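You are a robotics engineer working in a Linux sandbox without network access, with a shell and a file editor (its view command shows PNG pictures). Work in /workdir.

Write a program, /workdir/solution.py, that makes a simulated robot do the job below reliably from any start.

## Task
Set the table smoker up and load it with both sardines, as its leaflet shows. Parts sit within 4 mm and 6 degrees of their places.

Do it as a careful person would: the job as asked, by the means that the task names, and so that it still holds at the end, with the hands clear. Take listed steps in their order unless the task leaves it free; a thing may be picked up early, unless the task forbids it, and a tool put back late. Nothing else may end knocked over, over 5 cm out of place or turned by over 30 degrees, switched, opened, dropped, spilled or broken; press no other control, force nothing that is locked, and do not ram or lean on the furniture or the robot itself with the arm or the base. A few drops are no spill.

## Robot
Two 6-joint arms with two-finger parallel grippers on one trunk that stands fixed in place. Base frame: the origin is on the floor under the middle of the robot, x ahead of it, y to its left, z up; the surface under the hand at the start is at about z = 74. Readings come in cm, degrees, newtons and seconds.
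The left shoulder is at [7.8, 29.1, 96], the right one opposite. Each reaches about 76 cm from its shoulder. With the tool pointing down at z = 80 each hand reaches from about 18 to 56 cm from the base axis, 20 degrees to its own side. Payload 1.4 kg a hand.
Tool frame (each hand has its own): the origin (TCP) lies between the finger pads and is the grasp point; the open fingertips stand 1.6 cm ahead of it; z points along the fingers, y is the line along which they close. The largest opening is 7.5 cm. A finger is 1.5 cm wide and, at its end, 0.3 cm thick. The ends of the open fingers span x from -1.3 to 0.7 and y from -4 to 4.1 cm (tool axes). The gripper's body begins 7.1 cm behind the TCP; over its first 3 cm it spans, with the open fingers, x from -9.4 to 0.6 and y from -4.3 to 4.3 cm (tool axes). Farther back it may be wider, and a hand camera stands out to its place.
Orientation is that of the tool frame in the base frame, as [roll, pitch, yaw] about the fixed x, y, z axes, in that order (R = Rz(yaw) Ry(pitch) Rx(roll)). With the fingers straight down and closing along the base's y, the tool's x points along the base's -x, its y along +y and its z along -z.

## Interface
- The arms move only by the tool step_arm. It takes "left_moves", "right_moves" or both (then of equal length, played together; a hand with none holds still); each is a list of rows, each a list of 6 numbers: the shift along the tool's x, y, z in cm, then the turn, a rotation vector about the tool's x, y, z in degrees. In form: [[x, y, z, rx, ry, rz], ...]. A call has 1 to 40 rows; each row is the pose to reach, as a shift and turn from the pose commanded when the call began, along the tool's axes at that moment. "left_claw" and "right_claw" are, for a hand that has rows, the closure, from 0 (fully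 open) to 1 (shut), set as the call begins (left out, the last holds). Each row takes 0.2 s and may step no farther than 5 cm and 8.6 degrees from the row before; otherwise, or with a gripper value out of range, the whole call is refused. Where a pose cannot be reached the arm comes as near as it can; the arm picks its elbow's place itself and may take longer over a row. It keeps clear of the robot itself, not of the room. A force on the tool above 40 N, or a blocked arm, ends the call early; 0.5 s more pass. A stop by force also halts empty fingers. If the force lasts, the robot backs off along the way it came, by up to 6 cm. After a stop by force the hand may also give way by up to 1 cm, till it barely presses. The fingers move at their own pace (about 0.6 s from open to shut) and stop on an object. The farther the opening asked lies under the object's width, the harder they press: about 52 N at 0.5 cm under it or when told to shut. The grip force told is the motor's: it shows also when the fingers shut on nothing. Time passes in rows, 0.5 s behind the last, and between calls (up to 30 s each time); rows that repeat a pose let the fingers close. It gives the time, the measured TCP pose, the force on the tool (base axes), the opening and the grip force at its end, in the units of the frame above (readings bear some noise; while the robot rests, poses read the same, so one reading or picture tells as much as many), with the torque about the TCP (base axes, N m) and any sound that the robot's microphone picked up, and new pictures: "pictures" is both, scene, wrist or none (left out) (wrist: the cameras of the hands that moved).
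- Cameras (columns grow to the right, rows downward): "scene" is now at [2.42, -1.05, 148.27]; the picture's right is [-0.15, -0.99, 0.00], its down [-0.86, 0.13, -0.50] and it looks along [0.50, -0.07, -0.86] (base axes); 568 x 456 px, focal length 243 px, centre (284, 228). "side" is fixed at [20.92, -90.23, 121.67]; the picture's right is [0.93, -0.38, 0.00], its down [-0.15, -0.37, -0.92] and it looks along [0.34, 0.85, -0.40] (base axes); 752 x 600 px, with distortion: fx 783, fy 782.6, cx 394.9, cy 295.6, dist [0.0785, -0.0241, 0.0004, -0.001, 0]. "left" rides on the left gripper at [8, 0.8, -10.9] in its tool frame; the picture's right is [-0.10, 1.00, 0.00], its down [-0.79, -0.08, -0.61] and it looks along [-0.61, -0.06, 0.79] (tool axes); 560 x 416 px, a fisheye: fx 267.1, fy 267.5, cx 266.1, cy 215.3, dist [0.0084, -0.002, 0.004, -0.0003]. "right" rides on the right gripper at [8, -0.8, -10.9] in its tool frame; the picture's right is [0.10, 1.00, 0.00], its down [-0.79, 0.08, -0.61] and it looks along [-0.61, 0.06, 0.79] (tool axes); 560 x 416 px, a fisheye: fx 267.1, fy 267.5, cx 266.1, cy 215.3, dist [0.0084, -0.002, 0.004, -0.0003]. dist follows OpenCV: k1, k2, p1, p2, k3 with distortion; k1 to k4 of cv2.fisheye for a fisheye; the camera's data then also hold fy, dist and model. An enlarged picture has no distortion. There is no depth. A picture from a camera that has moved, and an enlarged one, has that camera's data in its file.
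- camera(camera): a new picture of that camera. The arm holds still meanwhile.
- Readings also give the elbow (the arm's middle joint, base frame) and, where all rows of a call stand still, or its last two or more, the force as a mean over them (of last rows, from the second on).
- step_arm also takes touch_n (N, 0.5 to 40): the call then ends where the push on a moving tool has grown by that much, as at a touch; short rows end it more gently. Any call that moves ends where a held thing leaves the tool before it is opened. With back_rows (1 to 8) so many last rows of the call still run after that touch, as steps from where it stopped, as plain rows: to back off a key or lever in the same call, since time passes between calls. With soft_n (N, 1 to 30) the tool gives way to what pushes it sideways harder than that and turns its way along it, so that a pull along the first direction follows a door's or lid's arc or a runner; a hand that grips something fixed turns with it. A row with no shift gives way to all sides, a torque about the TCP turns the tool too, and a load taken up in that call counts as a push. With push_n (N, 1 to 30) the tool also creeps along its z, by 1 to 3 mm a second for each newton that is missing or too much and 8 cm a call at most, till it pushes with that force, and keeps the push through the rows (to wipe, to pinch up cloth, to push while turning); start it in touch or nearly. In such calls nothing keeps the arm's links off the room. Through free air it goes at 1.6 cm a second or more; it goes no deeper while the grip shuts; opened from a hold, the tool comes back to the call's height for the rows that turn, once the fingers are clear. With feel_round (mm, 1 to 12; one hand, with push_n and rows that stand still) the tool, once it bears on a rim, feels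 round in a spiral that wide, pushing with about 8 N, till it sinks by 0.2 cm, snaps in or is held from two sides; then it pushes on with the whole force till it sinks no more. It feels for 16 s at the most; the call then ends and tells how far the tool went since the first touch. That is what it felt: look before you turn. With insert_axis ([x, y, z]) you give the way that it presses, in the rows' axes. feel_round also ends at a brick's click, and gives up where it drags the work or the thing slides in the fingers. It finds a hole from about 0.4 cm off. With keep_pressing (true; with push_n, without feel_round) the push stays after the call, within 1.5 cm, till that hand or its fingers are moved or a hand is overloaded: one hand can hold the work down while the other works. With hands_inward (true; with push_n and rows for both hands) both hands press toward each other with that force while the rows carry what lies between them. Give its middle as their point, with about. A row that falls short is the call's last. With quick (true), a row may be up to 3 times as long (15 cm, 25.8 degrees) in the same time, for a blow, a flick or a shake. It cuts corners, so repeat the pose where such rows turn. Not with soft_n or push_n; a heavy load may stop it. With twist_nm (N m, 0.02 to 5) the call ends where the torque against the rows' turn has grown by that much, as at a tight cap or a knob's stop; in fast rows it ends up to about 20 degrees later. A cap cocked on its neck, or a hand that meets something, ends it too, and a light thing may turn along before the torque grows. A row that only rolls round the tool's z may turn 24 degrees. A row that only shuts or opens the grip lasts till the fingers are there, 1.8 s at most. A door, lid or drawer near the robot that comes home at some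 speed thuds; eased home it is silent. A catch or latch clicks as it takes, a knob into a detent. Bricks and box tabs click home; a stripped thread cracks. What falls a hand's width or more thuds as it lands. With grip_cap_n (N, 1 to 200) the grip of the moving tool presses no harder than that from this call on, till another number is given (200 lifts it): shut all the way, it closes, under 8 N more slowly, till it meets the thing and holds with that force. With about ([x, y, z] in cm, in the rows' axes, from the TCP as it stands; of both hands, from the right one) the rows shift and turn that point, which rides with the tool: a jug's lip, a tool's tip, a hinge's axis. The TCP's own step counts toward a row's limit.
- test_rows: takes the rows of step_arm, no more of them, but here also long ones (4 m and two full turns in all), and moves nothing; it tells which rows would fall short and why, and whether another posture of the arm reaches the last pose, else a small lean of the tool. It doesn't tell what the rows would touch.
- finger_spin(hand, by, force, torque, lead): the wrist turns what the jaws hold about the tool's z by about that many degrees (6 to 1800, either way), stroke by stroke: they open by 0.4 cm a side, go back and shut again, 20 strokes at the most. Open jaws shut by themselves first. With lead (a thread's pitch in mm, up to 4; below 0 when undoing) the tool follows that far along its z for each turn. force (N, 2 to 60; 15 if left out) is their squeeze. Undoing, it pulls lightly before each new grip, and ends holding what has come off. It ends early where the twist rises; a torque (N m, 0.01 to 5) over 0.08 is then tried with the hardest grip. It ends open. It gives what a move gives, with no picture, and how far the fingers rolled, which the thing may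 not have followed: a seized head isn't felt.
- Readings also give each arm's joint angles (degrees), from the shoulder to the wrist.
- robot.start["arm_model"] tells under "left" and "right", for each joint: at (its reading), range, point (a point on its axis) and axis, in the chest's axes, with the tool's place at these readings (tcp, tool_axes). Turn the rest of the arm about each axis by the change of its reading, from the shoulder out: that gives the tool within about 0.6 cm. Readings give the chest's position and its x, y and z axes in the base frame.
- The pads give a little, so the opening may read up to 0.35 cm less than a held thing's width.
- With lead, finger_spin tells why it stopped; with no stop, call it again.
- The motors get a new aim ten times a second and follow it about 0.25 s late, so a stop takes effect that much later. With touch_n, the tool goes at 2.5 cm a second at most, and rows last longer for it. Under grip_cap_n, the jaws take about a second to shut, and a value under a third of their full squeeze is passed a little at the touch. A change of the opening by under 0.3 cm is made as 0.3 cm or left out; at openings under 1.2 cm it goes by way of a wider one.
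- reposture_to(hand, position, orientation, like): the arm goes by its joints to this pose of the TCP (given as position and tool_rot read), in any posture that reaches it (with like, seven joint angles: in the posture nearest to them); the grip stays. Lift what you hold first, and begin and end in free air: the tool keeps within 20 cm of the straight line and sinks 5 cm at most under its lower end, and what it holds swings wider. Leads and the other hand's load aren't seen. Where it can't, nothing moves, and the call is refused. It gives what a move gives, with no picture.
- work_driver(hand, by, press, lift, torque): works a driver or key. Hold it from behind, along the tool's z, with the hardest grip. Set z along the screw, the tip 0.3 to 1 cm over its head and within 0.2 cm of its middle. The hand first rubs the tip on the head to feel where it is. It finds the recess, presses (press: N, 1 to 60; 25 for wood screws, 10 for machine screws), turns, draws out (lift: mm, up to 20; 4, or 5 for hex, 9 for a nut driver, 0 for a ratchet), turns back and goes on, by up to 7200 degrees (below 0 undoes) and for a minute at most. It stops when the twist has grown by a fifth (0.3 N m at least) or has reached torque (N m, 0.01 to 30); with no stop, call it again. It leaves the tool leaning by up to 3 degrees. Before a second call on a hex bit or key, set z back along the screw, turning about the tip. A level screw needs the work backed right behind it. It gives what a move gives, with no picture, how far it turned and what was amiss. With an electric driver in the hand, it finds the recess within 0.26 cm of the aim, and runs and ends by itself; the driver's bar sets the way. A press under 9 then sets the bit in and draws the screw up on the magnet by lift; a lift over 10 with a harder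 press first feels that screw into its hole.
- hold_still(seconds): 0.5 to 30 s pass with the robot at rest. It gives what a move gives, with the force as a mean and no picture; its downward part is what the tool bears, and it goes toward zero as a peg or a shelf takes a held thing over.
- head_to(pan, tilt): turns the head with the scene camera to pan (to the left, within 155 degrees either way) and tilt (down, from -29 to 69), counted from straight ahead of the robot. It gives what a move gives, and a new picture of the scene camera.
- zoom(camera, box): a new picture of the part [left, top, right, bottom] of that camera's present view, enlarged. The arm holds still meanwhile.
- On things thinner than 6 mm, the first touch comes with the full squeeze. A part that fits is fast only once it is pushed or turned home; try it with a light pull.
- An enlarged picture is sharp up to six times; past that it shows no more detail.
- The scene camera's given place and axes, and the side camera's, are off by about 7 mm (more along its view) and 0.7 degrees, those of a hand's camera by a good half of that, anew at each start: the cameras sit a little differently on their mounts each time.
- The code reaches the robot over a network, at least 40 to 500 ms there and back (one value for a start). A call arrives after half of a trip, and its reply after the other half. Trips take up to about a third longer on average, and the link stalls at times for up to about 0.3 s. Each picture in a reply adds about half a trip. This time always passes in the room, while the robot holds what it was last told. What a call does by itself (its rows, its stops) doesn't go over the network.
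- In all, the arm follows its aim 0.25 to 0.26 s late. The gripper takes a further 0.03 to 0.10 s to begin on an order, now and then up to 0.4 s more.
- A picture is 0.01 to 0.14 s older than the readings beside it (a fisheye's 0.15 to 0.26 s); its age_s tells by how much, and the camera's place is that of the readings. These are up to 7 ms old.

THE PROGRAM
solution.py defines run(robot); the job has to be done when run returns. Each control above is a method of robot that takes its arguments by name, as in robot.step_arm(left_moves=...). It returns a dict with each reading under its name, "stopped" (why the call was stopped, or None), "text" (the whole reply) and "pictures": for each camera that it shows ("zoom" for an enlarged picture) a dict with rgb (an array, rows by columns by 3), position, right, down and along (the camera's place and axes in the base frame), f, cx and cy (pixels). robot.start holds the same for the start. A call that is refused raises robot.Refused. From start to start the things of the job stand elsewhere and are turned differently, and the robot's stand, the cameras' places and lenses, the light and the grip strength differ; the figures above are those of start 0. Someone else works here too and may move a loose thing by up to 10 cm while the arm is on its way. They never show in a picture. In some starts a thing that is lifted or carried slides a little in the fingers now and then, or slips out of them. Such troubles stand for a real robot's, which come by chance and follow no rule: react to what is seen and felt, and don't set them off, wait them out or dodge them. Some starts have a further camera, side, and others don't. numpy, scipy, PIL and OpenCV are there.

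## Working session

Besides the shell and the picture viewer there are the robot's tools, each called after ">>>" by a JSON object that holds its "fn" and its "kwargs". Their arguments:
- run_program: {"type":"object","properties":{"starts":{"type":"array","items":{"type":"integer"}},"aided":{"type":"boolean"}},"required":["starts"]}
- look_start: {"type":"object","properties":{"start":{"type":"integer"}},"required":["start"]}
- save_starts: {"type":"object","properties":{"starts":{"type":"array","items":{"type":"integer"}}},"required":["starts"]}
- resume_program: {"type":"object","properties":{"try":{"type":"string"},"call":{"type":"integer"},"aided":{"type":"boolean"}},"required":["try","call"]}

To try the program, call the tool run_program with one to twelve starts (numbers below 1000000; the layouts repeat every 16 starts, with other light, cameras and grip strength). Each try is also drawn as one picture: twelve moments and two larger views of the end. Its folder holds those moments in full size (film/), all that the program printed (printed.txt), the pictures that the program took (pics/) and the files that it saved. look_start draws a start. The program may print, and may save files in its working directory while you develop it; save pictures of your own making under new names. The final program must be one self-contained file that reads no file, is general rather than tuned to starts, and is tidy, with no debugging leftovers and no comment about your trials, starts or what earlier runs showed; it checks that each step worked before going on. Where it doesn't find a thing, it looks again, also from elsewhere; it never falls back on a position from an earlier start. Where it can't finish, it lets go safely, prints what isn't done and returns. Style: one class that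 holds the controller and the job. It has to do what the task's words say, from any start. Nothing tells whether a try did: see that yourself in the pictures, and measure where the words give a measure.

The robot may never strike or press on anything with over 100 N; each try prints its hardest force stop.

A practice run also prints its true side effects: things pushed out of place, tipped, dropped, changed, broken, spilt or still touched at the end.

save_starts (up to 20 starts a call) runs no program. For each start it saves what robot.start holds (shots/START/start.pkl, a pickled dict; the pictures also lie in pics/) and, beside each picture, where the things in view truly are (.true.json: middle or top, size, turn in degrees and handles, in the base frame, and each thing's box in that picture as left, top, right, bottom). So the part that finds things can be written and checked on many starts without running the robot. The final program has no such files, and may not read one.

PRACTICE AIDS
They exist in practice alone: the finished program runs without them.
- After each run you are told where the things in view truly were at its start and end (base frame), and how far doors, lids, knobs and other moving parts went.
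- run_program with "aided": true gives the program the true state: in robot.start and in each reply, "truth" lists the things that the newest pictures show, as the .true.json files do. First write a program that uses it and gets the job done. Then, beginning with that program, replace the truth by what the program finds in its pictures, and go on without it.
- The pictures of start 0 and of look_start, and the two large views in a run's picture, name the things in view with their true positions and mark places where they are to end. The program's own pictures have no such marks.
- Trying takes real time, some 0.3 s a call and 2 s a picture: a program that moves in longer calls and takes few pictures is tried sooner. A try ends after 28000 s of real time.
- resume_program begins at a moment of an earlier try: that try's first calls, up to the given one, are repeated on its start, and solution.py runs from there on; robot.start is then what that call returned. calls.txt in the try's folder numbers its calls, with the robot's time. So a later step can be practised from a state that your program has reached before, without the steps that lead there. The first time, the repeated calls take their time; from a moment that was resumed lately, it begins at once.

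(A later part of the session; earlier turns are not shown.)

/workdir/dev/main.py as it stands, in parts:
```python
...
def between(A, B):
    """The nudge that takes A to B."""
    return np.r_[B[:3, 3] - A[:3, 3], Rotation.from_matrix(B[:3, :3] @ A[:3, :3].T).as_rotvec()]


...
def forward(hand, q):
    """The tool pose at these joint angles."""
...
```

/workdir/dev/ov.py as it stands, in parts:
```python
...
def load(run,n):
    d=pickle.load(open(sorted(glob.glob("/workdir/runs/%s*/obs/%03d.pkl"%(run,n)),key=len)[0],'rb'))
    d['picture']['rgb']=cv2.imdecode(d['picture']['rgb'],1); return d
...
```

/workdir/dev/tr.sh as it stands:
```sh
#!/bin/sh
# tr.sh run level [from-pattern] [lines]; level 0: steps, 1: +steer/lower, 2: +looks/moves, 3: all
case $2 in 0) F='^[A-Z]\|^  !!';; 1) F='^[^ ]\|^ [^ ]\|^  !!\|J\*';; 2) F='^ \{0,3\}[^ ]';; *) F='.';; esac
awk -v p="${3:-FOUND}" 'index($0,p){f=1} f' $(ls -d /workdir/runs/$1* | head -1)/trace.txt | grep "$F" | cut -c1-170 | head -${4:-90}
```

>>> {"fn": "run_program", "kwargs": {"starts": [36,37,38,39,40,41,42,59], "aided": true}}

```text
start 36: the program ran to its end; ended at 818 s after 499 calls; force stops 0; side effects: none; picture: runs/020_start36/film.png
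truly, at the start (base frame, cm): smoker stand middle [55.1, 2.7, 77.7], turned 179.0 degrees; spirit burner middle [46.9, -9.7, 75.8], turned -128.0 degrees; smoke pan middle [56.1, 24.7, 77.9], turned -89.0 degrees; wood chip cup middle [31.5, -12.7, 75.0], turned 39.0 degrees; drip plate middle [60.3, -26.1, 75.7], turned -94.0 degrees; wire rack middle [33.8, -30.1, 75.5], turned -100.0 degrees; sardine middle [30.8, 1.1, 75.2], turned -86.0 degrees; sardine middle [36.4, 1.6, 75.2], turned -86.0 degrees; smoker lid middle [40.0, 21.9, 75.9], turned -92.0 degrees; wall clamp middle [37.4, -48.3, 76.5], turned 0.0 degrees; end wall middle [42.2, -49.0, 78.5], turned -90.0 degrees; wall clamp middle [37.4, -58.7, 76.5], turned 0.0 degrees; end wall middle [42.2, -58.0, 78.5], turned -90.0 degrees; long wall middle [47.0, -53.5, 78.5], turned -90.0 degrees; draining rack middle [44.6, -53.5, 75.0], turned -90.0 degrees; sardine tray middle [33.6, 1.4, 74.4], turned -86.0 degrees
truly, at the end (base frame, cm): smoker stand middle [46.6, -6.7, 77.7], turned -106.0 degrees; spirit burner middle [46.7, -6.7, 76.4], turned -35.0 degrees; smoke pan middle [46.7, -6.8, 84.1], turned -106.0 degrees; wood chip cup middle [46.7, -6.7, 81.6], turned -52.0 degrees; drip plate middle [46.8, -6.8, 82.3], turned -106.0 degrees; wire rack middle [46.5, -6.7, 85.7], turned -106.0 degrees; sardine middle [49.5, -7.6, 85.4], turned -105.0 degrees; sardine middle [43.9, -6.1, 85.4], turned -106.0 degrees; smoker lid middle [46.7, -6.9, 89.2], turned -106.0 degrees; wall clamp middle [37.4, -48.3, 76.5], turned 0.0 degrees; end wall middle [42.2, -49.0, 78.5], turned -90.0 degrees; wall clamp middle [37.4, -58.7, 76.5], turned 0.0 degrees; long wall middle [47.0, -53.5, 78.5], turned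 -90.0 degrees; end wall middle [42.2, -58.0, 78.5], turned -90.0 degrees; draining rack middle [44.6, -53.5, 75.0], turned -90.0 degrees; long wall middle [51.8, -53.5, 78.5], turned -90.0 degrees
done 8 looks 224 real 1193 [(32, 'burner is not where it was'), (814, 'The smoker is set up and loaded.')]

start 37: the program ran to its end; ended at 980 s after 624 calls; force stops 0; side effects: none; picture: runs/020_start37/film.png
truly, at the start (base frame, cm): smoker stand middle [52.0, 5.3, 77.7], turned -82.0 degrees; spirit burner middle [37.8, -9.2, 75.8], turned 150.0 degrees; smoke pan middle [48.9, 29.2, 77.9], turned -88.0 degrees; wood chip cup middle [26.2, -4.3, 75.0], turned -155.0 degrees; drip plate middle [50.3, -24.8, 75.7], turned -22.0 degrees; wire rack middle [30.3, -25.1, 75.5], turned -5.0 degrees; sardine middle [30.1, 8.7, 75.2], turned -92.0 degrees; sardine middle [35.7, 8.6, 75.2], turned -92.0 degrees; smoker lid middle [29.2, 28.1, 75.9], turned -88.0 degrees; sardine tray middle [32.9, 8.7, 74.4], turned -92.0 degrees; wall clamp middle [32.4, -43.3, 76.5], turned 0.0 degrees; end wall middle [37.2, -44.0, 78.5], turned -90.0 degrees
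truly, at the end (base frame, cm): smoker stand middle [42.5, -8.3, 77.7], turned -155.0 degrees; spirit burner middle [42.5, -8.2, 76.4], turned 145.0 degrees; smoke pan middle [42.6, -8.3, 84.1], turned -155.0 degrees; wood chip cup middle [42.6, -8.4, 81.6], turned -114.0 degrees; drip plate middle [42.5, -8.3, 82.3], turned 26.0 degrees; wire rack middle [42.6, -8.3, 85.7], turned 25.0 degrees; sardine middle [41.3, -5.7, 85.4], turned -155.0 degrees; sardine middle [43.9, -10.8, 85.4], turned -155.0 degrees; smoker lid middle [42.6, -8.4, 89.2], turned -155.0 degrees; wall clamp middle [32.4, -43.3, 76.5], turned 0.0 degrees; end wall middle [37.2, -44.0, 78.5], turned -90.0 degrees; long wall middle [42.0, -48.5, 78.5], turned -90.0 degrees; wall clamp middle [32.4, -53.7, 76.5], turned 0.0 degrees; end wall middle [37.2, -53.0, 78.5], turned -90.0 degrees; draining rack middle [39.6, -48.5, 75.0], turned -90.0 degrees; long wall middle [46.8, -48.5, 78.5], turned -90.0 degrees
done 8 looks 273 real 1468 [(795, 'reseat sardine 1'), (975, 'The smoker is set up and loaded.')]

start 38: the program ran to its end; ended at 1461 s after 880 calls; force stops 1, the hardest at 40 N; side effects: none; picture: runs/020_start38/film.png
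truly, at the start (base frame, cm): smoker stand middle [53.9, 6.4, 77.7], turned -98.0 degrees; spirit burner middle [38.7, -7.0, 75.8], turned -95.0 degrees; smoke pan middle [56.7, 30.1, 77.9], turned -78.0 degrees; wood chip cup middle [29.2, -7.0, 75.0], turned -117.0 degrees; drip plate middle [54.6, -24.3, 75.7], turned 42.0 degrees; wire rack middle [35.5, -24.5, 75.5], turned -84.0 degrees; sardine middle [31.8, 8.2, 75.2], turned -85.0 degrees; sardine middle [37.4, 8.7, 75.2], turned -85.0 degrees; smoker lid middle [34.0, 30.2, 75.9], turned 90.0 degrees; sardine tray middle [34.6, 8.5, 74.4], turned -85.0 degrees; wall clamp middle [37.4, -43.3, 76.5], turned 0.0 degrees; end wall middle [42.2, -44.0, 78.5], turned -90.0 degrees
truly, at the end (base frame, cm): smoker stand middle [45.1, -7.9, 77.7], turned -65.0 degrees; spirit burner middle [45.1, -7.9, 76.4], turned 37.0 degrees; smoke pan middle [45.1, -7.9, 84.1], turned -65.0 degrees; wood chip cup middle [45.2, -7.9, 81.6], turned 178.0 degrees; drip plate middle [45.2, -8.1, 82.3], turned 114.0 degrees; wire rack middle [45.2, -7.9, 85.7], turned 115.0 degrees; sardine middle [47.7, -6.9, 85.4], turned -64.0 degrees; sardine middle [42.7, -9.0, 85.4], turned -65.0 degrees; smoker lid middle [45.0, -8.0, 89.2], turned 115.0 degrees; wall clamp middle [37.4, -43.3, 76.5], turned 0.0 degrees; end wall middle [42.2, -44.0, 78.5], turned -90.0 degrees; wall clamp middle [37.4, -53.7, 76.5], turned 0.0 degrees; end wall middle [42.2, -53.0, 78.5], turned -90.0 degrees; long wall middle [47.0, -48.5, 78.5], turned -90.0 degrees; draining rack middle [44.6, -48.5, 75.0], turned -90.0 degrees; long wall middle [51.8, -48.5, 78.5], turned -90.0 degrees
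done 8 looks 384 real 2114 [(726, 'reseat plate'), (806, 'reseat plate'), (911, 'reseat plate'), (1072, 'right  10 (right hand): held thing left tool; '), (1455, 'The smoker is set up and loaded.')]

start 39: the program ran to its end; ended at 1189 s after 577 calls; force stops 0; side effects: none; picture: runs/020_start39/film.png
truly, at the start (base frame, cm): smoker stand middle [58.2, -7.9, 77.7], turned -89.0 degrees; spirit burner middle [52.6, -24.5, 75.8], turned -10.0 degrees; smoke pan middle [54.3, 14.2, 77.9], turned 174.0 degrees; wood chip cup middle [42.0, -16.6, 75.0], turned -67.0 degrees; drip plate middle [55.5, -38.6, 75.7], turned -3.0 degrees; wire rack middle [34.9, -32.2, 75.5], turned -107.0 degrees; sardine middle [35.4, -3.7, 75.2], turned -85.0 degrees; sardine middle [40.9, -3.3, 75.2], turned -85.0 degrees; smoker lid middle [35.4, 17.7, 75.9], turned -91.0 degrees; wall clamp middle [37.4, -53.3, 76.5], turned 0.0 degrees; end wall middle [42.2, -54.0, 78.5], turned -90.0 degrees; wall clamp middle [37.4, -63.7, 76.5], turned 0.0 degrees; sardine tray middle [38.2, -3.5, 74.4], turned -85.0 degrees; end wall middle [42.2, -63.0, 78.5], turned -90.0 degrees; long wall middle [47.0, -58.5, 78.5], turned -90.0 degrees; draining rack middle [44.6, -58.5, 75.0], turned -90.0 degrees
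truly, at the end (base frame, cm): smoker stand middle [53.7, -24.0, 77.7], turned -171.0 degrees; spirit burner middle [53.8, -24.0, 76.4], turned 15.0 degrees; smoke pan middle [53.7, -24.1, 84.1], turned -171.0 degrees; wood chip cup middle [53.7, -24.2, 81.6], turned -13.0 degrees; drip plate middle [53.6, -24.0, 82.3], turned 9.0 degrees; wire rack middle [53.6, -24.1, 85.7], turned -171.0 degrees; sardine middle [54.1, -26.9, 85.4], turned -171.0 degrees; sardine middle [53.3, -21.4, 85.4], turned -172.0 degrees; smoker lid middle [53.7, -24.1, 89.2], turned -172.0 degrees; wall clamp middle [37.4, -53.3, 76.5], turned 0.0 degrees; end wall middle [42.2, -54.0, 78.5], turned -90.0 degrees; long wall middle [47.0, -58.5, 78.5], turned -90.0 degrees; wall clamp middle [37.4, -63.7, 76.5], turned 0.0 degrees; end wall middle [42.2, -63.0, 78.5], turned -90.0 degrees; draining rack middle [44.6, -58.5, 75.0], turned -90.0 degrees; long wall middle [51.8, -58.5, 78.5], turned -90.0 degrees
done 8 looks 249 real 1461 [(196, 'right  6 (right hand): held thing left tool; c'), (258, 'right  15 (right hand): held thing left tool; '), (613, 'right  10 (right hand): held thing left tool; '), (1183, 'The smoker is set up and loaded.')]

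start 40: the program ran to its end; ended at 858 s after 586 calls; force stops 0; side effects: none; picture: runs/020_start40/film.png
truly, at the start (base frame, cm): smoker stand middle [50.9, 3.8, 77.7], turned -94.0 degrees; spirit burner middle [35.7, -9.0, 75.8], turned -126.0 degrees; smoke pan middle [53.0, 26.9, 77.9], turned -93.0 degrees; wood chip cup middle [51.7, -12.7, 75.0], turned -82.0 degrees; drip plate middle [52.2, -23.5, 75.7], turned 6.0 degrees; wire rack middle [31.2, -26.6, 75.5], turned -120.0 degrees; sardine middle [29.1, 6.3, 75.2], turned -91.0 degrees; sardine middle [34.7, 6.2, 75.2], turned -91.0 degrees; smoker lid middle [36.7, 27.3, 75.9], turned -90.0 degrees; wall clamp middle [32.4, -43.3, 76.5], turned 0.0 degrees; end wall middle [37.2, -44.0, 78.5], turned -90.0 degrees; wall clamp middle [32.4, -53.7, 76.5], turned 0.0 degrees; end wall middle [37.2, -53.0, 78.5], turned -90.0 degrees; long wall middle [42.0, -48.5, 78.5], turned -90.0 degrees; draining rack middle [39.6, -48.5, 75.0], turned -90.0 degrees; long wall middle [46.8, -48.5, 78.5], turned -90.0 degrees
truly, at the end (base frame, cm): smoker stand middle [45.3, 2.1, 77.7], turned -95.0 degrees; spirit burner middle [45.3, 2.2, 76.4], turned -56.0 degrees; smoke pan middle [45.2, 2.0, 84.1], turned -95.0 degrees; wood chip cup middle [45.3, 2.1, 81.6], turned 166.0 degrees; drip plate middle [45.1, 2.0, 82.3], turned 85.0 degrees; wire rack middle [45.4, 2.1, 85.7], turned -95.0 degrees; sardine middle [48.2, 2.0, 85.4], turned -96.0 degrees; sardine middle [42.5, 2.2, 85.4], turned -95.0 degrees; smoker lid middle [45.4, 2.0, 89.2], turned -95.0 degrees; wall clamp middle [32.4, -43.3, 76.5], turned 0.0 degrees; end wall middle [37.2, -44.0, 78.5], turned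 -90.0 degrees; wall clamp middle [32.4, -53.7, 76.5], turned 0.0 degrees; end wall middle [37.2, -53.0, 78.5], turned -90.0 degrees; long wall middle [42.0, -48.5, 78.5], turned -90.0 degrees; draining rack middle [39.6, -48.5, 75.0], turned -90.0 degrees; long wall middle [46.8, -48.5, 78.5], turned -90.0 degrees
done 8 looks 250 real 1298 [(853, 'The smoker is set up and loaded.')]

start 41: the program ran to its end; ended at 1177 s after 726 calls; force stops 0; side effects: none; picture: runs/020_start41/film.png
truly, at the start (base frame, cm): smoker stand middle [58.1, 1.2, 77.7], turned 97.0 degrees; spirit burner middle [45.1, -7.8, 75.8], turned -102.0 degrees; smoke pan middle [58.0, 28.6, 77.9], turned -94.0 degrees; wood chip cup middle [36.2, -7.9, 75.0], turned 71.0 degrees; drip plate middle [59.9, -22.4, 75.7], turned -3.0 degrees; wire rack middle [42.8, -24.7, 75.5], turned -85.0 degrees; sardine middle [37.6, 5.9, 75.2], turned -84.0 degrees; sardine middle [43.2, 6.4, 75.2], turned -84.0 degrees; smoker lid middle [39.8, 29.5, 75.9], turned -173.0 degrees; wall clamp middle [42.4, -43.3, 76.5], turned 0.0 degrees; end wall middle [47.2, -44.0, 78.5], turned -90.0 degrees; wall clamp middle [42.4, -53.7, 76.5], turned 0.0 degrees; end wall middle [47.2, -53.0, 78.5], turned -90.0 degrees; sardine tray middle [40.4, 6.2, 74.4], turned -84.0 degrees; long wall middle [52.0, -48.5, 78.5], turned -90.0 degrees; draining rack middle [49.6, -48.5, 75.0], turned -90.0 degrees
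truly, at the end (base frame, cm): smoker stand middle [54.4, -5.4, 77.7], turned 38.0 degrees; spirit burner middle [54.3, -5.4, 76.4], turned -93.0 degrees; smoke pan middle [54.5, -5.4, 84.1], turned -142.0 degrees; wood chip cup middle [54.6, -5.3, 81.6], turned 80.0 degrees; drip plate middle [54.4, -5.4, 82.3], turned 38.0 degrees; wire rack middle [54.6, -5.3, 85.7], turned 38.0 degrees; sardine middle [56.3, -7.6, 85.4], turned -142.0 degrees; sardine middle [52.9, -3.2, 85.4], turned -142.0 degrees; smoker lid middle [54.5, -5.5, 89.2], turned 39.0 degrees; wall clamp middle [42.4, -43.3, 76.5], turned 0.0 degrees; end wall middle [47.2, -44.0, 78.5], turned -90.0 degrees; wall clamp middle [42.4, -53.7, 76.5], turned 0.0 degrees; end wall middle [47.2, -53.0, 78.5], turned -90.0 degrees; long wall middle [52.0, -48.5, 78.5], turned -90.0 degrees; draining rack middle [49.6, -48.5, 75.0], turned -90.0 degrees; long wall middle [56.8, -48.5, 78.5], turned -90.0 degrees
done 8 looks 307 real 1648 [(130, 'left  18 (left hand): arm was blocked; command'), (242, 'put pan'), (854, 'put sardine 2'), (1044, 'lid is not in hand as it was'), (1058, 'put lid'), (1172, 'The smoker is set up and loaded.')]

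start 42: the program ran to its end; ended at 1295 s after 703 calls; force stops 0; side effects: none; picture: runs/020_start42/film.png
truly, at the start (base frame, cm): smoker stand middle [59.7, -6.7, 77.7], turned -91.0 degrees; spirit burner middle [46.1, -17.8, 75.8], turned -91.0 degrees; smoke pan middle [59.8, 18.3, 77.9], turned -78.0 degrees; wood chip cup middle [37.5, -17.5, 75.0], turned -79.0 degrees; drip plate middle [57.5, -34.7, 75.7], turned -44.0 degrees; wire rack middle [38.7, -30.8, 75.5], turned -88.0 degrees; sardine middle [36.4, -2.8, 75.2], turned -95.0 degrees; sardine middle [42.0, -3.3, 75.2], turned -95.0 degrees; smoker lid middle [41.8, 17.8, 75.9], turned -104.0 degrees; sardine tray middle [39.2, -3.1, 74.4], turned -95.0 degrees; wall clamp middle [42.4, -53.3, 76.5], turned 0.0 degrees; end wall middle [47.2, -54.0, 78.5], turned -90.0 degrees; wall clamp middle [42.4, -63.7, 76.5], turned 0.0 degrees; end wall middle [47.2, -63.0, 78.5], turned -90.0 degrees; long wall middle [52.0, -58.5, 78.5], turned -90.0 degrees; draining rack middle [49.6, -58.5, 75.0], turned -90.0 degrees
truly, at the end (base frame, cm): smoker stand middle [53.7, -18.6, 77.7], turned 164.0 degrees; spirit burner middle [53.7, -18.5, 76.4], turned -106.0 degrees; smoke pan middle [53.9, -18.5, 84.1], turned 164.0 degrees; wood chip cup middle [53.9, -18.4, 81.6], turned 160.0 degrees; drip plate middle [53.8, -18.4, 82.3], turned -16.0 degrees; wire rack middle [53.8, -18.6, 85.7], turned -15.0 degrees; sardine middle [53.0, -21.2, 85.4], turned 163.0 degrees; sardine middle [54.6, -15.8, 85.4], turned 163.0 degrees; smoker lid middle [53.9, -18.4, 89.2], turned 164.0 degrees; wall clamp middle [42.4, -53.3, 76.5], turned 0.0 degrees; end wall middle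 [47.2, -54.0, 78.5], turned -90.0 degrees; wall clamp middle [42.4, -63.7, 76.5], turned 0.0 degrees; end wall middle [47.2, -63.0, 78.5], turned -90.0 degrees; long wall middle [52.0, -58.5, 78.5], turned -90.0 degrees; draining rack middle [49.6, -58.5, 75.0], turned -90.0 degrees; long wall middle [56.8, -58.5, 78.5], turned -90.0 degrees
done 8 looks 303 real 1698 [(241, 'put pan'), (491, 'reseat pan'), (1252, 'reseat lid'), (1289, 'The smoker is set up and loaded.')]

start 59: the program ran to its end; ended at 431 s after 233 calls; force stops 0; side effects: none; picture: runs/020_start59/film.png
truly, at the start (base frame, cm): smoker stand middle [62.3, -0.5, 77.7], turned -87.0 degrees; spirit burner middle [46.4, -11.7, 75.8], turned -91.0 degrees; smoke pan middle [54.7, 23.9, 77.9], turned -93.0 degrees; wood chip cup middle [37.2, -12.9, 75.0], turned -75.0 degrees; drip plate middle [61.6, -24.4, 75.7], turned -89.0 degrees; wire rack middle [39.7, -28.7, 75.5], turned -82.0 degrees; sardine middle [42.1, 1.9, 75.2], turned -84.0 degrees; sardine middle [47.6, 2.4, 75.2], turned -84.0 degrees; smoker lid middle [38.5, 22.5, 75.9], turned -83.0 degrees; sardine tray middle [44.8, 2.2, 74.4], turned -84.0 degrees; wall clamp middle [42.4, -48.3, 76.5], turned 0.0 degrees
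truly, at the end (base frame, cm): smoker stand middle [59.2, -8.7, 77.7], turned -131.0 degrees; spirit burner middle [59.3, -8.5, 76.8], turned 156.0 degrees; smoke pan middle [54.7, 23.9, 77.9], turned -93.0 degrees; wood chip cup middle [37.2, -12.9, 75.0], turned -75.0 degrees; drip plate middle [57.3, -27.9, 75.7], turned 0.0 degrees; wire rack middle [39.7, -28.7, 75.5], turned -82.0 degrees; sardine middle [42.1, 1.9, 75.2], turned -84.0 degrees; sardine middle [47.6, 2.4, 75.2], turned -84.0 degrees; smoker lid middle [38.5, 22.5, 75.9], turned -83.0 degrees; wall clamp middle [42.4, -48.3, 76.5], turned 0.0 degrees; end wall middle [47.2, -49.0, 78.5], turned -90.0 degrees; wall clamp middle [42.4, -58.7, 76.5], turned 0.0 degrees; end wall middle [47.2, -58.0, 78.5], turned -90.0 degrees; long wall middle [52.0, -53.5, 78.5], turned -90.0 degrees; draining rack middle [49.6, -53.5, 75.0], turned -90.0 degrees; long wall middle [56.8, -53.5, 78.5], turned -90.0 degrees
done 1 looks 100 real 593 [(51, 'right  6 (right hand): held thing left tool; c'), (184, 'put plate'), (266, 'left  20 (left hand): arm was blocked; command'), (305, 'not found: burner'), (335, 'not found: burner'), (365, 'not found: burner'), (395, 'not found: burner'), (425, 'not found: burner'), (431, 'Not done: pan, cup, plate, rack, sardine 1, sa')]
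```

```bash
cd /workdir/dev; sh tr.sh 020_start59 2 "PICK stand" 44 | cut -c1-165; grep -n "blocked" ../runs/020_start59/calls.txt | cut -c1-300; sh tr.sh 020_start41 2 "PICK stand" 18 | cut -c1-165 | tail -11
```

```text
PICK stand left lean 45 [0.0 0.0 0.9] side -177 t=216
  move l 34 dq [-51.0 62.9 -58.3 -43.2 25.3 -44.8] qerr [0.2 1.3 -2.3 1.1 0.1 -0.1] err [.35 .11 -.13] F [1 -1 2]
  grip left 7.5 -> 7.5 0.2
   #51 l sta*87 [-.59 .08 1.08][-0.8 1.4 -0.3] 
  move l 9 dq [-0.3 7.2 -1.2 -6.4 1.1 -0.9] qerr [0.1 -0.2 0.1 -0.2 -0.2 0.1] err [.13 .05 .18] F [-10 7 2]
   #52 l sta*79 [-.13 .12 .01][-0.1 0.1 -0.0] 
   #53 l sta*79 [.08 -.01 -.06][0.1 0.1 0.2] 
 steer left 3 [-.01 -.04] side 0.05 z[-.10 -.09]
 lower left 0.1 1 [-.07 .02] side 0.08 z[.13 .15] F [-3 3 2]
   #54 l sta*78 [-.09 .10 .14][-0.2 -0.1 -0.3] 
  grip left 0.0 -> 6.17 55.2
  move l 9 dq [-0.0 -1.0 -0.3 1.3 0.0 0.0] qerr [0.1 0.9 -0.5 -0.3 0.0 -0.3] err [.09 .10 -.61] F [4 -2 -8]
   #55 l staJ*81 [-.02 -.08 -.07][-0.4 0.1 0.2] 
  move l 14 dq [0.2 -3.2 6.4 -7.9 -10.1 12.5] qerr [0.9 0.6 0.5 -1.1 3.7 -3.4] err [.85 1.59 -.52] F [4 -2 -8]
   #56 l sta*77 [-.00 .01 -.00][0.4 0.8 -0.2] 
  move l 9 dq [-2.3 3.5 -8.9 5.7 -2.8 2.3] qerr [1.4 -0.8 1.5 1.1 -1.3 1.1] err [-.03 1.56 -.45] F [-10 11 -8]
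   #57 l staJ*82 pla 37 [-.01 -.06 -.01][-2.2 1.5 -0.6] 
  move l 14 dq [-0.7 0.8 -1.1 -4.0 -9.7 10.4] qerr [0.7 0.2 -0.4 2.3 1.5 -0.5] err [.05 1.41 -.49] F [-10 11 -7]
   #58 l sta*82 pla 19 [-.01 -.02 -.01][0.3 0.3 -0.3] 
  move l 15 dq [-0.9 -3.1 6.3 -5.6 -12.2 10.8] qerr [1.2 1.4 -1.5 -0.7 3.6 -1.0] err [1.69 1.61 -.44] F [9 -2 -8]
   #59 l staJ*83 pla 26 [-.02 -.08 -.02][3.0 2.6 -1.8] 
TROUBLE the left hand was stopped: stopped in row 20 (left hand): the arm was blocked; the command
  grip left 7.5 -> 7.47 0.1
  move l 12 dq [-0.0 -4.7 -3.3 8.0 0.0 -0.0] qerr [-1.2 0.8 2.4 1.2 -2.4 2.0] err [-2.51 -.55 -2.62] F [0 2 -2]
   #60 l bur 40 staJ*82 [.05 .01 .23][1.5 9.1 -2.0] 
  move l 37 dq [51.4 -66.5 60.2 45.7 16.5 -2.7] qerr [-1.7 0.3 -0.1 1.6 -4.6 2.2] err [-.01 -1.96 -.03] F [-4 -3 -3]
   #61 s   
   #62 s   
   #63 s sta*80 [.07 .02 .02][0.2 0.1 -0.2] 
   #64 s bur*45 sta*82 [.03 .01 .01][0.1 0.0 -0.1] err[-.27 .03 -.43]0.0
  move l 15 dq [-31.4 23.6 -29.2 5.5 2.1 -33.3] qerr [-0.1 0.1 -0.4 -0.0 0.7 -0.1] err [.21 .07 .10] F [-7 3 -3]
   #65 l bur 40  
  move l 10 dq [-1.2 11.4 -19.1 -10.8 5.7 -0.0] qerr [-0.0 -0.0 -0.6 0.4 0.1 0.3] err [.02 .03 .27] F [-6 3 -2]
   #66 l bur 40  
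  move l 19 dq [31.2 -35.8 50.4 3.0 -5.8 30.1] qerr [0.2 -0.4 1.3 -0.4 0.0 -0.4] err [-.45 -.06 -.37] F [5 0 1]
  move r 14 dq [32.0 21.8 -26.5 5.0 -1.8 32.9] qerr [-0.2 0.3 0.4 -0.5 -0.9 0.3] err [.14 -.30 -.35] F [-6 -3 -2]
   #67 r   
  move r 11 dq [0.5 12.3 -18.5 -13.6 -0.4 -0.2] qerr [-0.0 -0.4 -0.0 0.3 -0.0 -0.0] err [-.13 -.08 .26] F [-4 -2 -1]
   #68 r   
FOUND  missing {'burner'}
TROUBLE not found: burner
  move r 19 dq [-32.4 -31.6 43.1 8.7 5.9 -31.6] qerr [-0.0 -1.2 -0.5 -0.0 -0.1 0.7] err [.18 -.05 .66] F [5 -2 2]
   #69 s   
   #70 s   
 steer left 1 [.12 -.20] side 0.24 z[-.16 -.15]
 lower left 0.1 1 [.17 -.11] side 0.21 z[.05 .07] F [-2 2 2]
   #32 l sta*85 [.03 .01 -.01][0.1 0.0 0.1] 
  grip left 0.0 -> 6.17 50.0
  move l 9 dq [0.0 -1.1 -0.3 1.4 -0.0 0.0] qerr [0.1 0.7 0.2 -1.2 0.3 -0.0] err [.18 .06 -.58] F [4 -2 -11]
   #33 l sta*85 [.03 .04 .05][-0.1 0.5 0.4] 
  move l 14 dq [-1.1 -5.1 9.7 -8.5 -7.9 12.2] qerr [1.0 1.4 -0.8 -1.4 3.1 -2.8] err [1.36 1.12 -.40] F [6 -3 -10]
   #34 l sta*86 pla 32 [-.00 -.01 .01][0.5 0.3 -0.2] 
  move l 18 dq [-1.6 -4.7 8.0 -5.3 -12.4 14.3] qerr [1.0 0.6 -0.3 -0.0 0.9 0.2] err [.71 1.11 -.41] F [10 -3 -11]
   #35 l staJ*87 pla 0 [.01 -.02 .10][-1.2 2.0 -1.0] 
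TROUBLE the left hand was stopped: stopped in row 18 (left hand): the arm was blocked; the command
```

```bash
cd /workdir/dev; export OMP_NUM_THREADS=1; python ov.py 020_start59 a.png c3 k.85 55 59 64r; grep -h "blocked" ../runs/020_start59/trace.txt | head -3; grep -n "^ *[0-9]*" ../runs/020_start59/calls.txt | sed -n 150,160p | cut -c1-250; python - <<'E'
import pickle,numpy as np
from main import *
np.set_printoptions(precision=1,suppress=True,linewidth=200)
for r in ('020_start59','020_start41','020_start42','020_start38'):
    for m in pickle.load(open('/workdir/runs/%s/moves.pkl'%r,'rb')):
        if 'stand' in m['load'] and len(m['route'])>5: print(r[-2:],m['hand'][0],'q1',m['q1'],'lead',m['aim']-m['q1'],'sag',m['sag'],'len %.1f'%np.linalg.norm((forward(m['hand'],m['aim'])-forward(m['hand'],m['q1']))[:3,3]),'ang %.0f'%np.degrees(np.linalg.norm(between(forward(m['hand'],m['aim']),forward(m['hand'],m['q1']))[3:])))
E
```

```text
TROUBLE the left hand was stopped: stopped in row 20 (left hand): the arm was blocked; the command
150:150 287.2 s step_arm
151:151 287.3 s camera
152:152 290.9 s step_arm
153:153 291.0 s camera
154:154 296.2 s step_arm
155:155 297.0 s reposture_to
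156:156 300.6 s step_arm
157:157 300.7 s camera
158:158 304.6 s step_arm
159:159 304.7 s camera
160:160 310.1 s step_arm
59 l q1 [-34.1  74.   42.8  24.5  26.7 -29.6] lead [-0.3 -4.7  0.  -5.5  2.   0.3] sag [ 0.   4.9  2.9  7.5 -3.  -0. ] len 7.2 ang 10
59 l q1 [-33.1  71.3  49.7  15.5  20.4 -20.4] lead [-1.1 -5.1 -0.7 -5.6 -2.1  3.5] sag [-0.   4.9  3.   8.6 -2.2 -0. ] len 8.5 ang 11
59 l q1 [-34.   74.1  42.4  22.3  16.3 -17. ] lead [-2.2 -4.2 -2.3 -7.1 -0.7  1.1] sag [-0.   5.   2.9  8.1 -1.8 -0. ] len 9.7 ang 14
59 l q1 [-34.   75.1  40.8  20.7   8.1  -7.1] lead [-1.9 -4.1 -0.8 -8.5 -3.2  1.5] sag [-0.   5.   3.   8.6 -1.  -0.1] len 9.1 ang 14
59 l q1 [-33.7  73.5  45.6  14.4  -0.5   2.7] lead [-2.4 -4.9  0.5 -5.6 -6.4  2. ] sag [-0.   5.1  3.1  9.4 -0.1 -0.1] len 8.6 ang 13
41 l q1 [-35.4  62.2  63.6  19.8  26.9 -35.5] lead [-0.  -3.8 -2.2 -3.5  1.8  0.1] sag [-0.   4.5  2.7  6.8 -3.1  0.1] len 6.9 ang 10
41 l q1 [-35.5  58.4  72.5   9.9  22.2 -26.2] lead [-1.  -4.8 -1.4 -3.7 -1.3  3. ] sag [-0.   4.5  2.7  7.8 -2.5  0. ] len 7.4 ang 10
41 l q1 [-36.   54.3  80.2   4.6  10.7 -11.6] lead [-1.7 -4.7 -1.4 -4.6 -3.1  1.3] sag [-0.   4.4  2.7  8.2 -1.3 -0. ] len 8.1 ang 12
41 r q1 [ 28.5  64.3  55.4  37.3  10.6 -21.7] lead [-0.3 -4.6 -3.4 -1.6  0.6 -0. ] sag [-0.   4.2  2.4  3.6 -1.  -0.1] len 7.5 ang 10
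41 r q1 [ 27.4  64.5  55.1  36.9   5.5 -10.1] lead [-1.2 -3.  -4.3 -1.9 -0.8  1. ] sag [-0.   4.2  2.4  3.6 -0.6 -0.1] len 6.9 ang 9
41 r q1 [26.9 58.  68.2 27.6 -1.   3.2] lead [-0.7 -5.9 -1.7 -2.2 -2.   1.4] sag [-0.   4.1  2.4  4.3 -0.1 -0. ] len 7.8 ang 10
42 r q1 [ 17.1  68.9  50.3  35.9  32.4 -54.6] lead [ 0.  -4.1 -2.6 -2.4  3.2 -0.2] sag [-0.   4.5  2.5  5.  -3.8  0.2] len 7.1 ang 10
42 r q1 [ 17.2  62.7  64.   22.1  28.4 -43.4] lead [-0.6 -5.1 -1.5 -3.4 -0.1  2.8] sag [-0.   4.5  2.6  6.2 -3.3  0.2] len 7.6 ang 9
42 r q1 [ 19.   58.3  72.9  12.7  16.7 -26.1] lead [-1.  -5.  -1.6 -4.1 -0.7  2.7] sag [-0.   4.4  2.7  7.2 -1.8  0.1] len 7.9 ang 11
42 r q1 [ 18.9  55.3  79.6   6.5   6.9 -12.5] lead [-1.2 -5.  -1.4 -4.3 -1.5  2.1] sag [-0.   4.4  2.7  7.7 -0.7  0.1] len 7.9 ang 11
42 r q1 [19.2 50.  90.   1.1 -3.4  0.4] lead [-0.8 -4.9 -1.8 -4.3 -2.4  1.6] sag [-0.   4.2  2.6  7.7  0.4  0.1] len 8.0 ang 12
42 r q1 [ 19.6  49.4  90.4   3.6 -12.3  12.2] lead [-0.8 -4.6 -1.7 -4.2 -3.6  1.3] sag [-0.   4.1  2.5  7.1  1.4  0.1] len 7.5 ang 12
42 r q1 [ 20.2  47.   94.4   5.8 -22.   26.2] lead [-0.2 -5.8 -0.8 -2.9 -5.7  1.4] sag [-0.   3.9  2.3  6.2  2.6  0.1] len 7.3 ang 12
42 r q1 [ 20.9  45.7  95.8  12.1 -30.   41. ] lead [-0.1 -5.7 -0.9 -1.4 -6.7  1.1] sag [-0.   3.7  2.2  4.8  3.6  0.1] len 6.8 ang 11
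38 l q1 [-23.7  62.1  59.1  42.9 -15.5  39.1] lead [ 0.  -4.7 -3.4 -1.5 -1.2 -0.4] sag [-0.   4.   2.2  2.2  1.2  0.1] len 7.3 ang 10
38 l q1 [-26.3  57.3  68.6  34.8  -8.7  21.9] lead [-0.5 -6.  -1.6 -5.  -1.7 -1.2] sag [-0.   3.9  2.2  2.6  0.5  0. ] len 8.3 ang 13
38 l q1 [-28.1  57.4  68.7  33.6  -8.5  19.5] lead [-0.4 -4.1 -1.8 -4.8 -2.4 -0.3] sag [-0.   4.   2.2  2.9  0.6  0. ] len 6.8 ang 11
38 l q1 [-30.1  58.5  66.6  33.3  -8.1  17.8] lead [-0.4 -4.2 -3.9 -5.1 -3.  -0.3] sag [-0.   4.   2.2  3.2  0.6  0. ] len 8.7 ang 14
38 l q1 [-31.5  61.1  61.3  35.9  -8.1  16.4] lead [-0.7 -4.7 -3.5 -5.6 -2.7 -0.4] sag [-0.   4.1  2.3  3.2  0.7  0.1] len 9.0 ang 14
38 l q1 [-33.6  63.5  56.7  37.4  -7.   14.7] lead [-0.3 -4.5 -4.4 -5.2 -2.8 -0.3] sag [-0.   4.2  2.3  3.4  0.5  0. ] len 9.5 ang 14
38 l q1 [-36.   65.5  52.7  37.8  -1.5  -0.5] lead [-0.  -4.8 -4.1 -5.1 -1.  -0.8] sag [-0.   4.3  2.4  3.8  0.2  0.1] len 9.5 ang 14
38 l q1 [-38.8  65.3  53.5  37.3   6.6 -16.4] lead [-0.1 -4.2 -2.  -3.1 -0.8 -2.3] sag [-0.   4.3  2.4  3.9 -0.6  0. ] len 6.7 ang 10
38 l q1 [-40.7  64.7  54.2  37.8   8.8 -21.6] lead [-1.  -5.7 -2.  -4.3 -2.  -0.6] sag [-0.   4.3  2.4  3.8 -0.7  0. ] len 8.7 ang 12
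38 l q1 [-43.8  63.9  55.6  37.8   9.7 -23.9] lead [-1.  -5.3 -2.8 -3.9 -2.5 -0.5] sag [-0.   4.2  2.4  3.6 -0.8  0. ] len 8.7 ang 12
38 l q1 [-44.6  60.1  63.2  33.8   3.9 -11.7] lead [-0.7 -5.2 -2.2 -5.1 -4.1  1.2] sag [-0.   4.1  2.3  3.5 -0.3  0. ] len 8.4 ang 13
```

View /workdir/v/a.png

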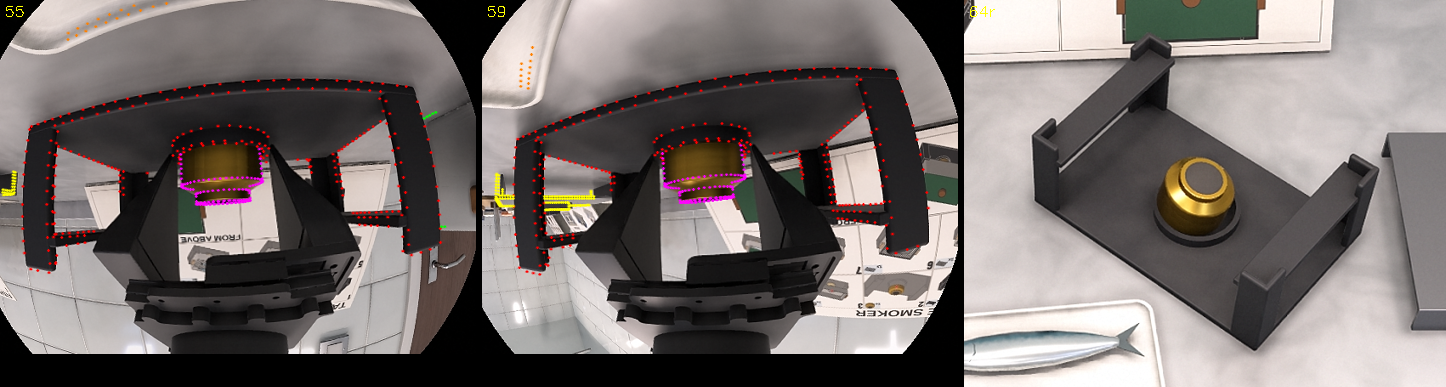

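```bash
cd /workdir; wc -l src/*.py dev/main.py; ls runs | tail -20; cat dev/mk.sh; cat dev/tr.sh
```

```text
   152 src/p1_geometry.py
   186 src/p2_shapes.py
   207 src/p3_vision.py
   303 src/p4_plan.py
   791 src/p5_job.py
  1639 dev/main.py
  3278 total
018_start24
018_start26
018_start4
018_start5
019_start28
019_start29
019_start30
019_start31
019_start32
019_start33
019_start34
019_start35
020_start36
020_start37
020_start38
020_start39
020_start40
020_start41
020_start42
020_start59
#!/bin/sh
cd /workdir/src; cat p?_*.py > /workdir/dev/main.py
#!/bin/sh
# tr.sh run level [from-pattern] [lines]; level 0: steps, 1: +steer/lower, 2: +looks/moves, 3: all
case $2 in 0) F='^[A-Z]\|^  !!';; 1) F='^[^ ]\|^ [^ ]\|^  !!\|J\*';; 2) F='^ \{0,3\}[^ ]';; *) F='.';; esac
awk -v p="${3:-FOUND}" 'index($0,p){f=1} f' $(ls -d /workdir/runs/$1* | head -1)/trace.txt | grep "$F" | cut -c1-170 | head -${4:-90}
```

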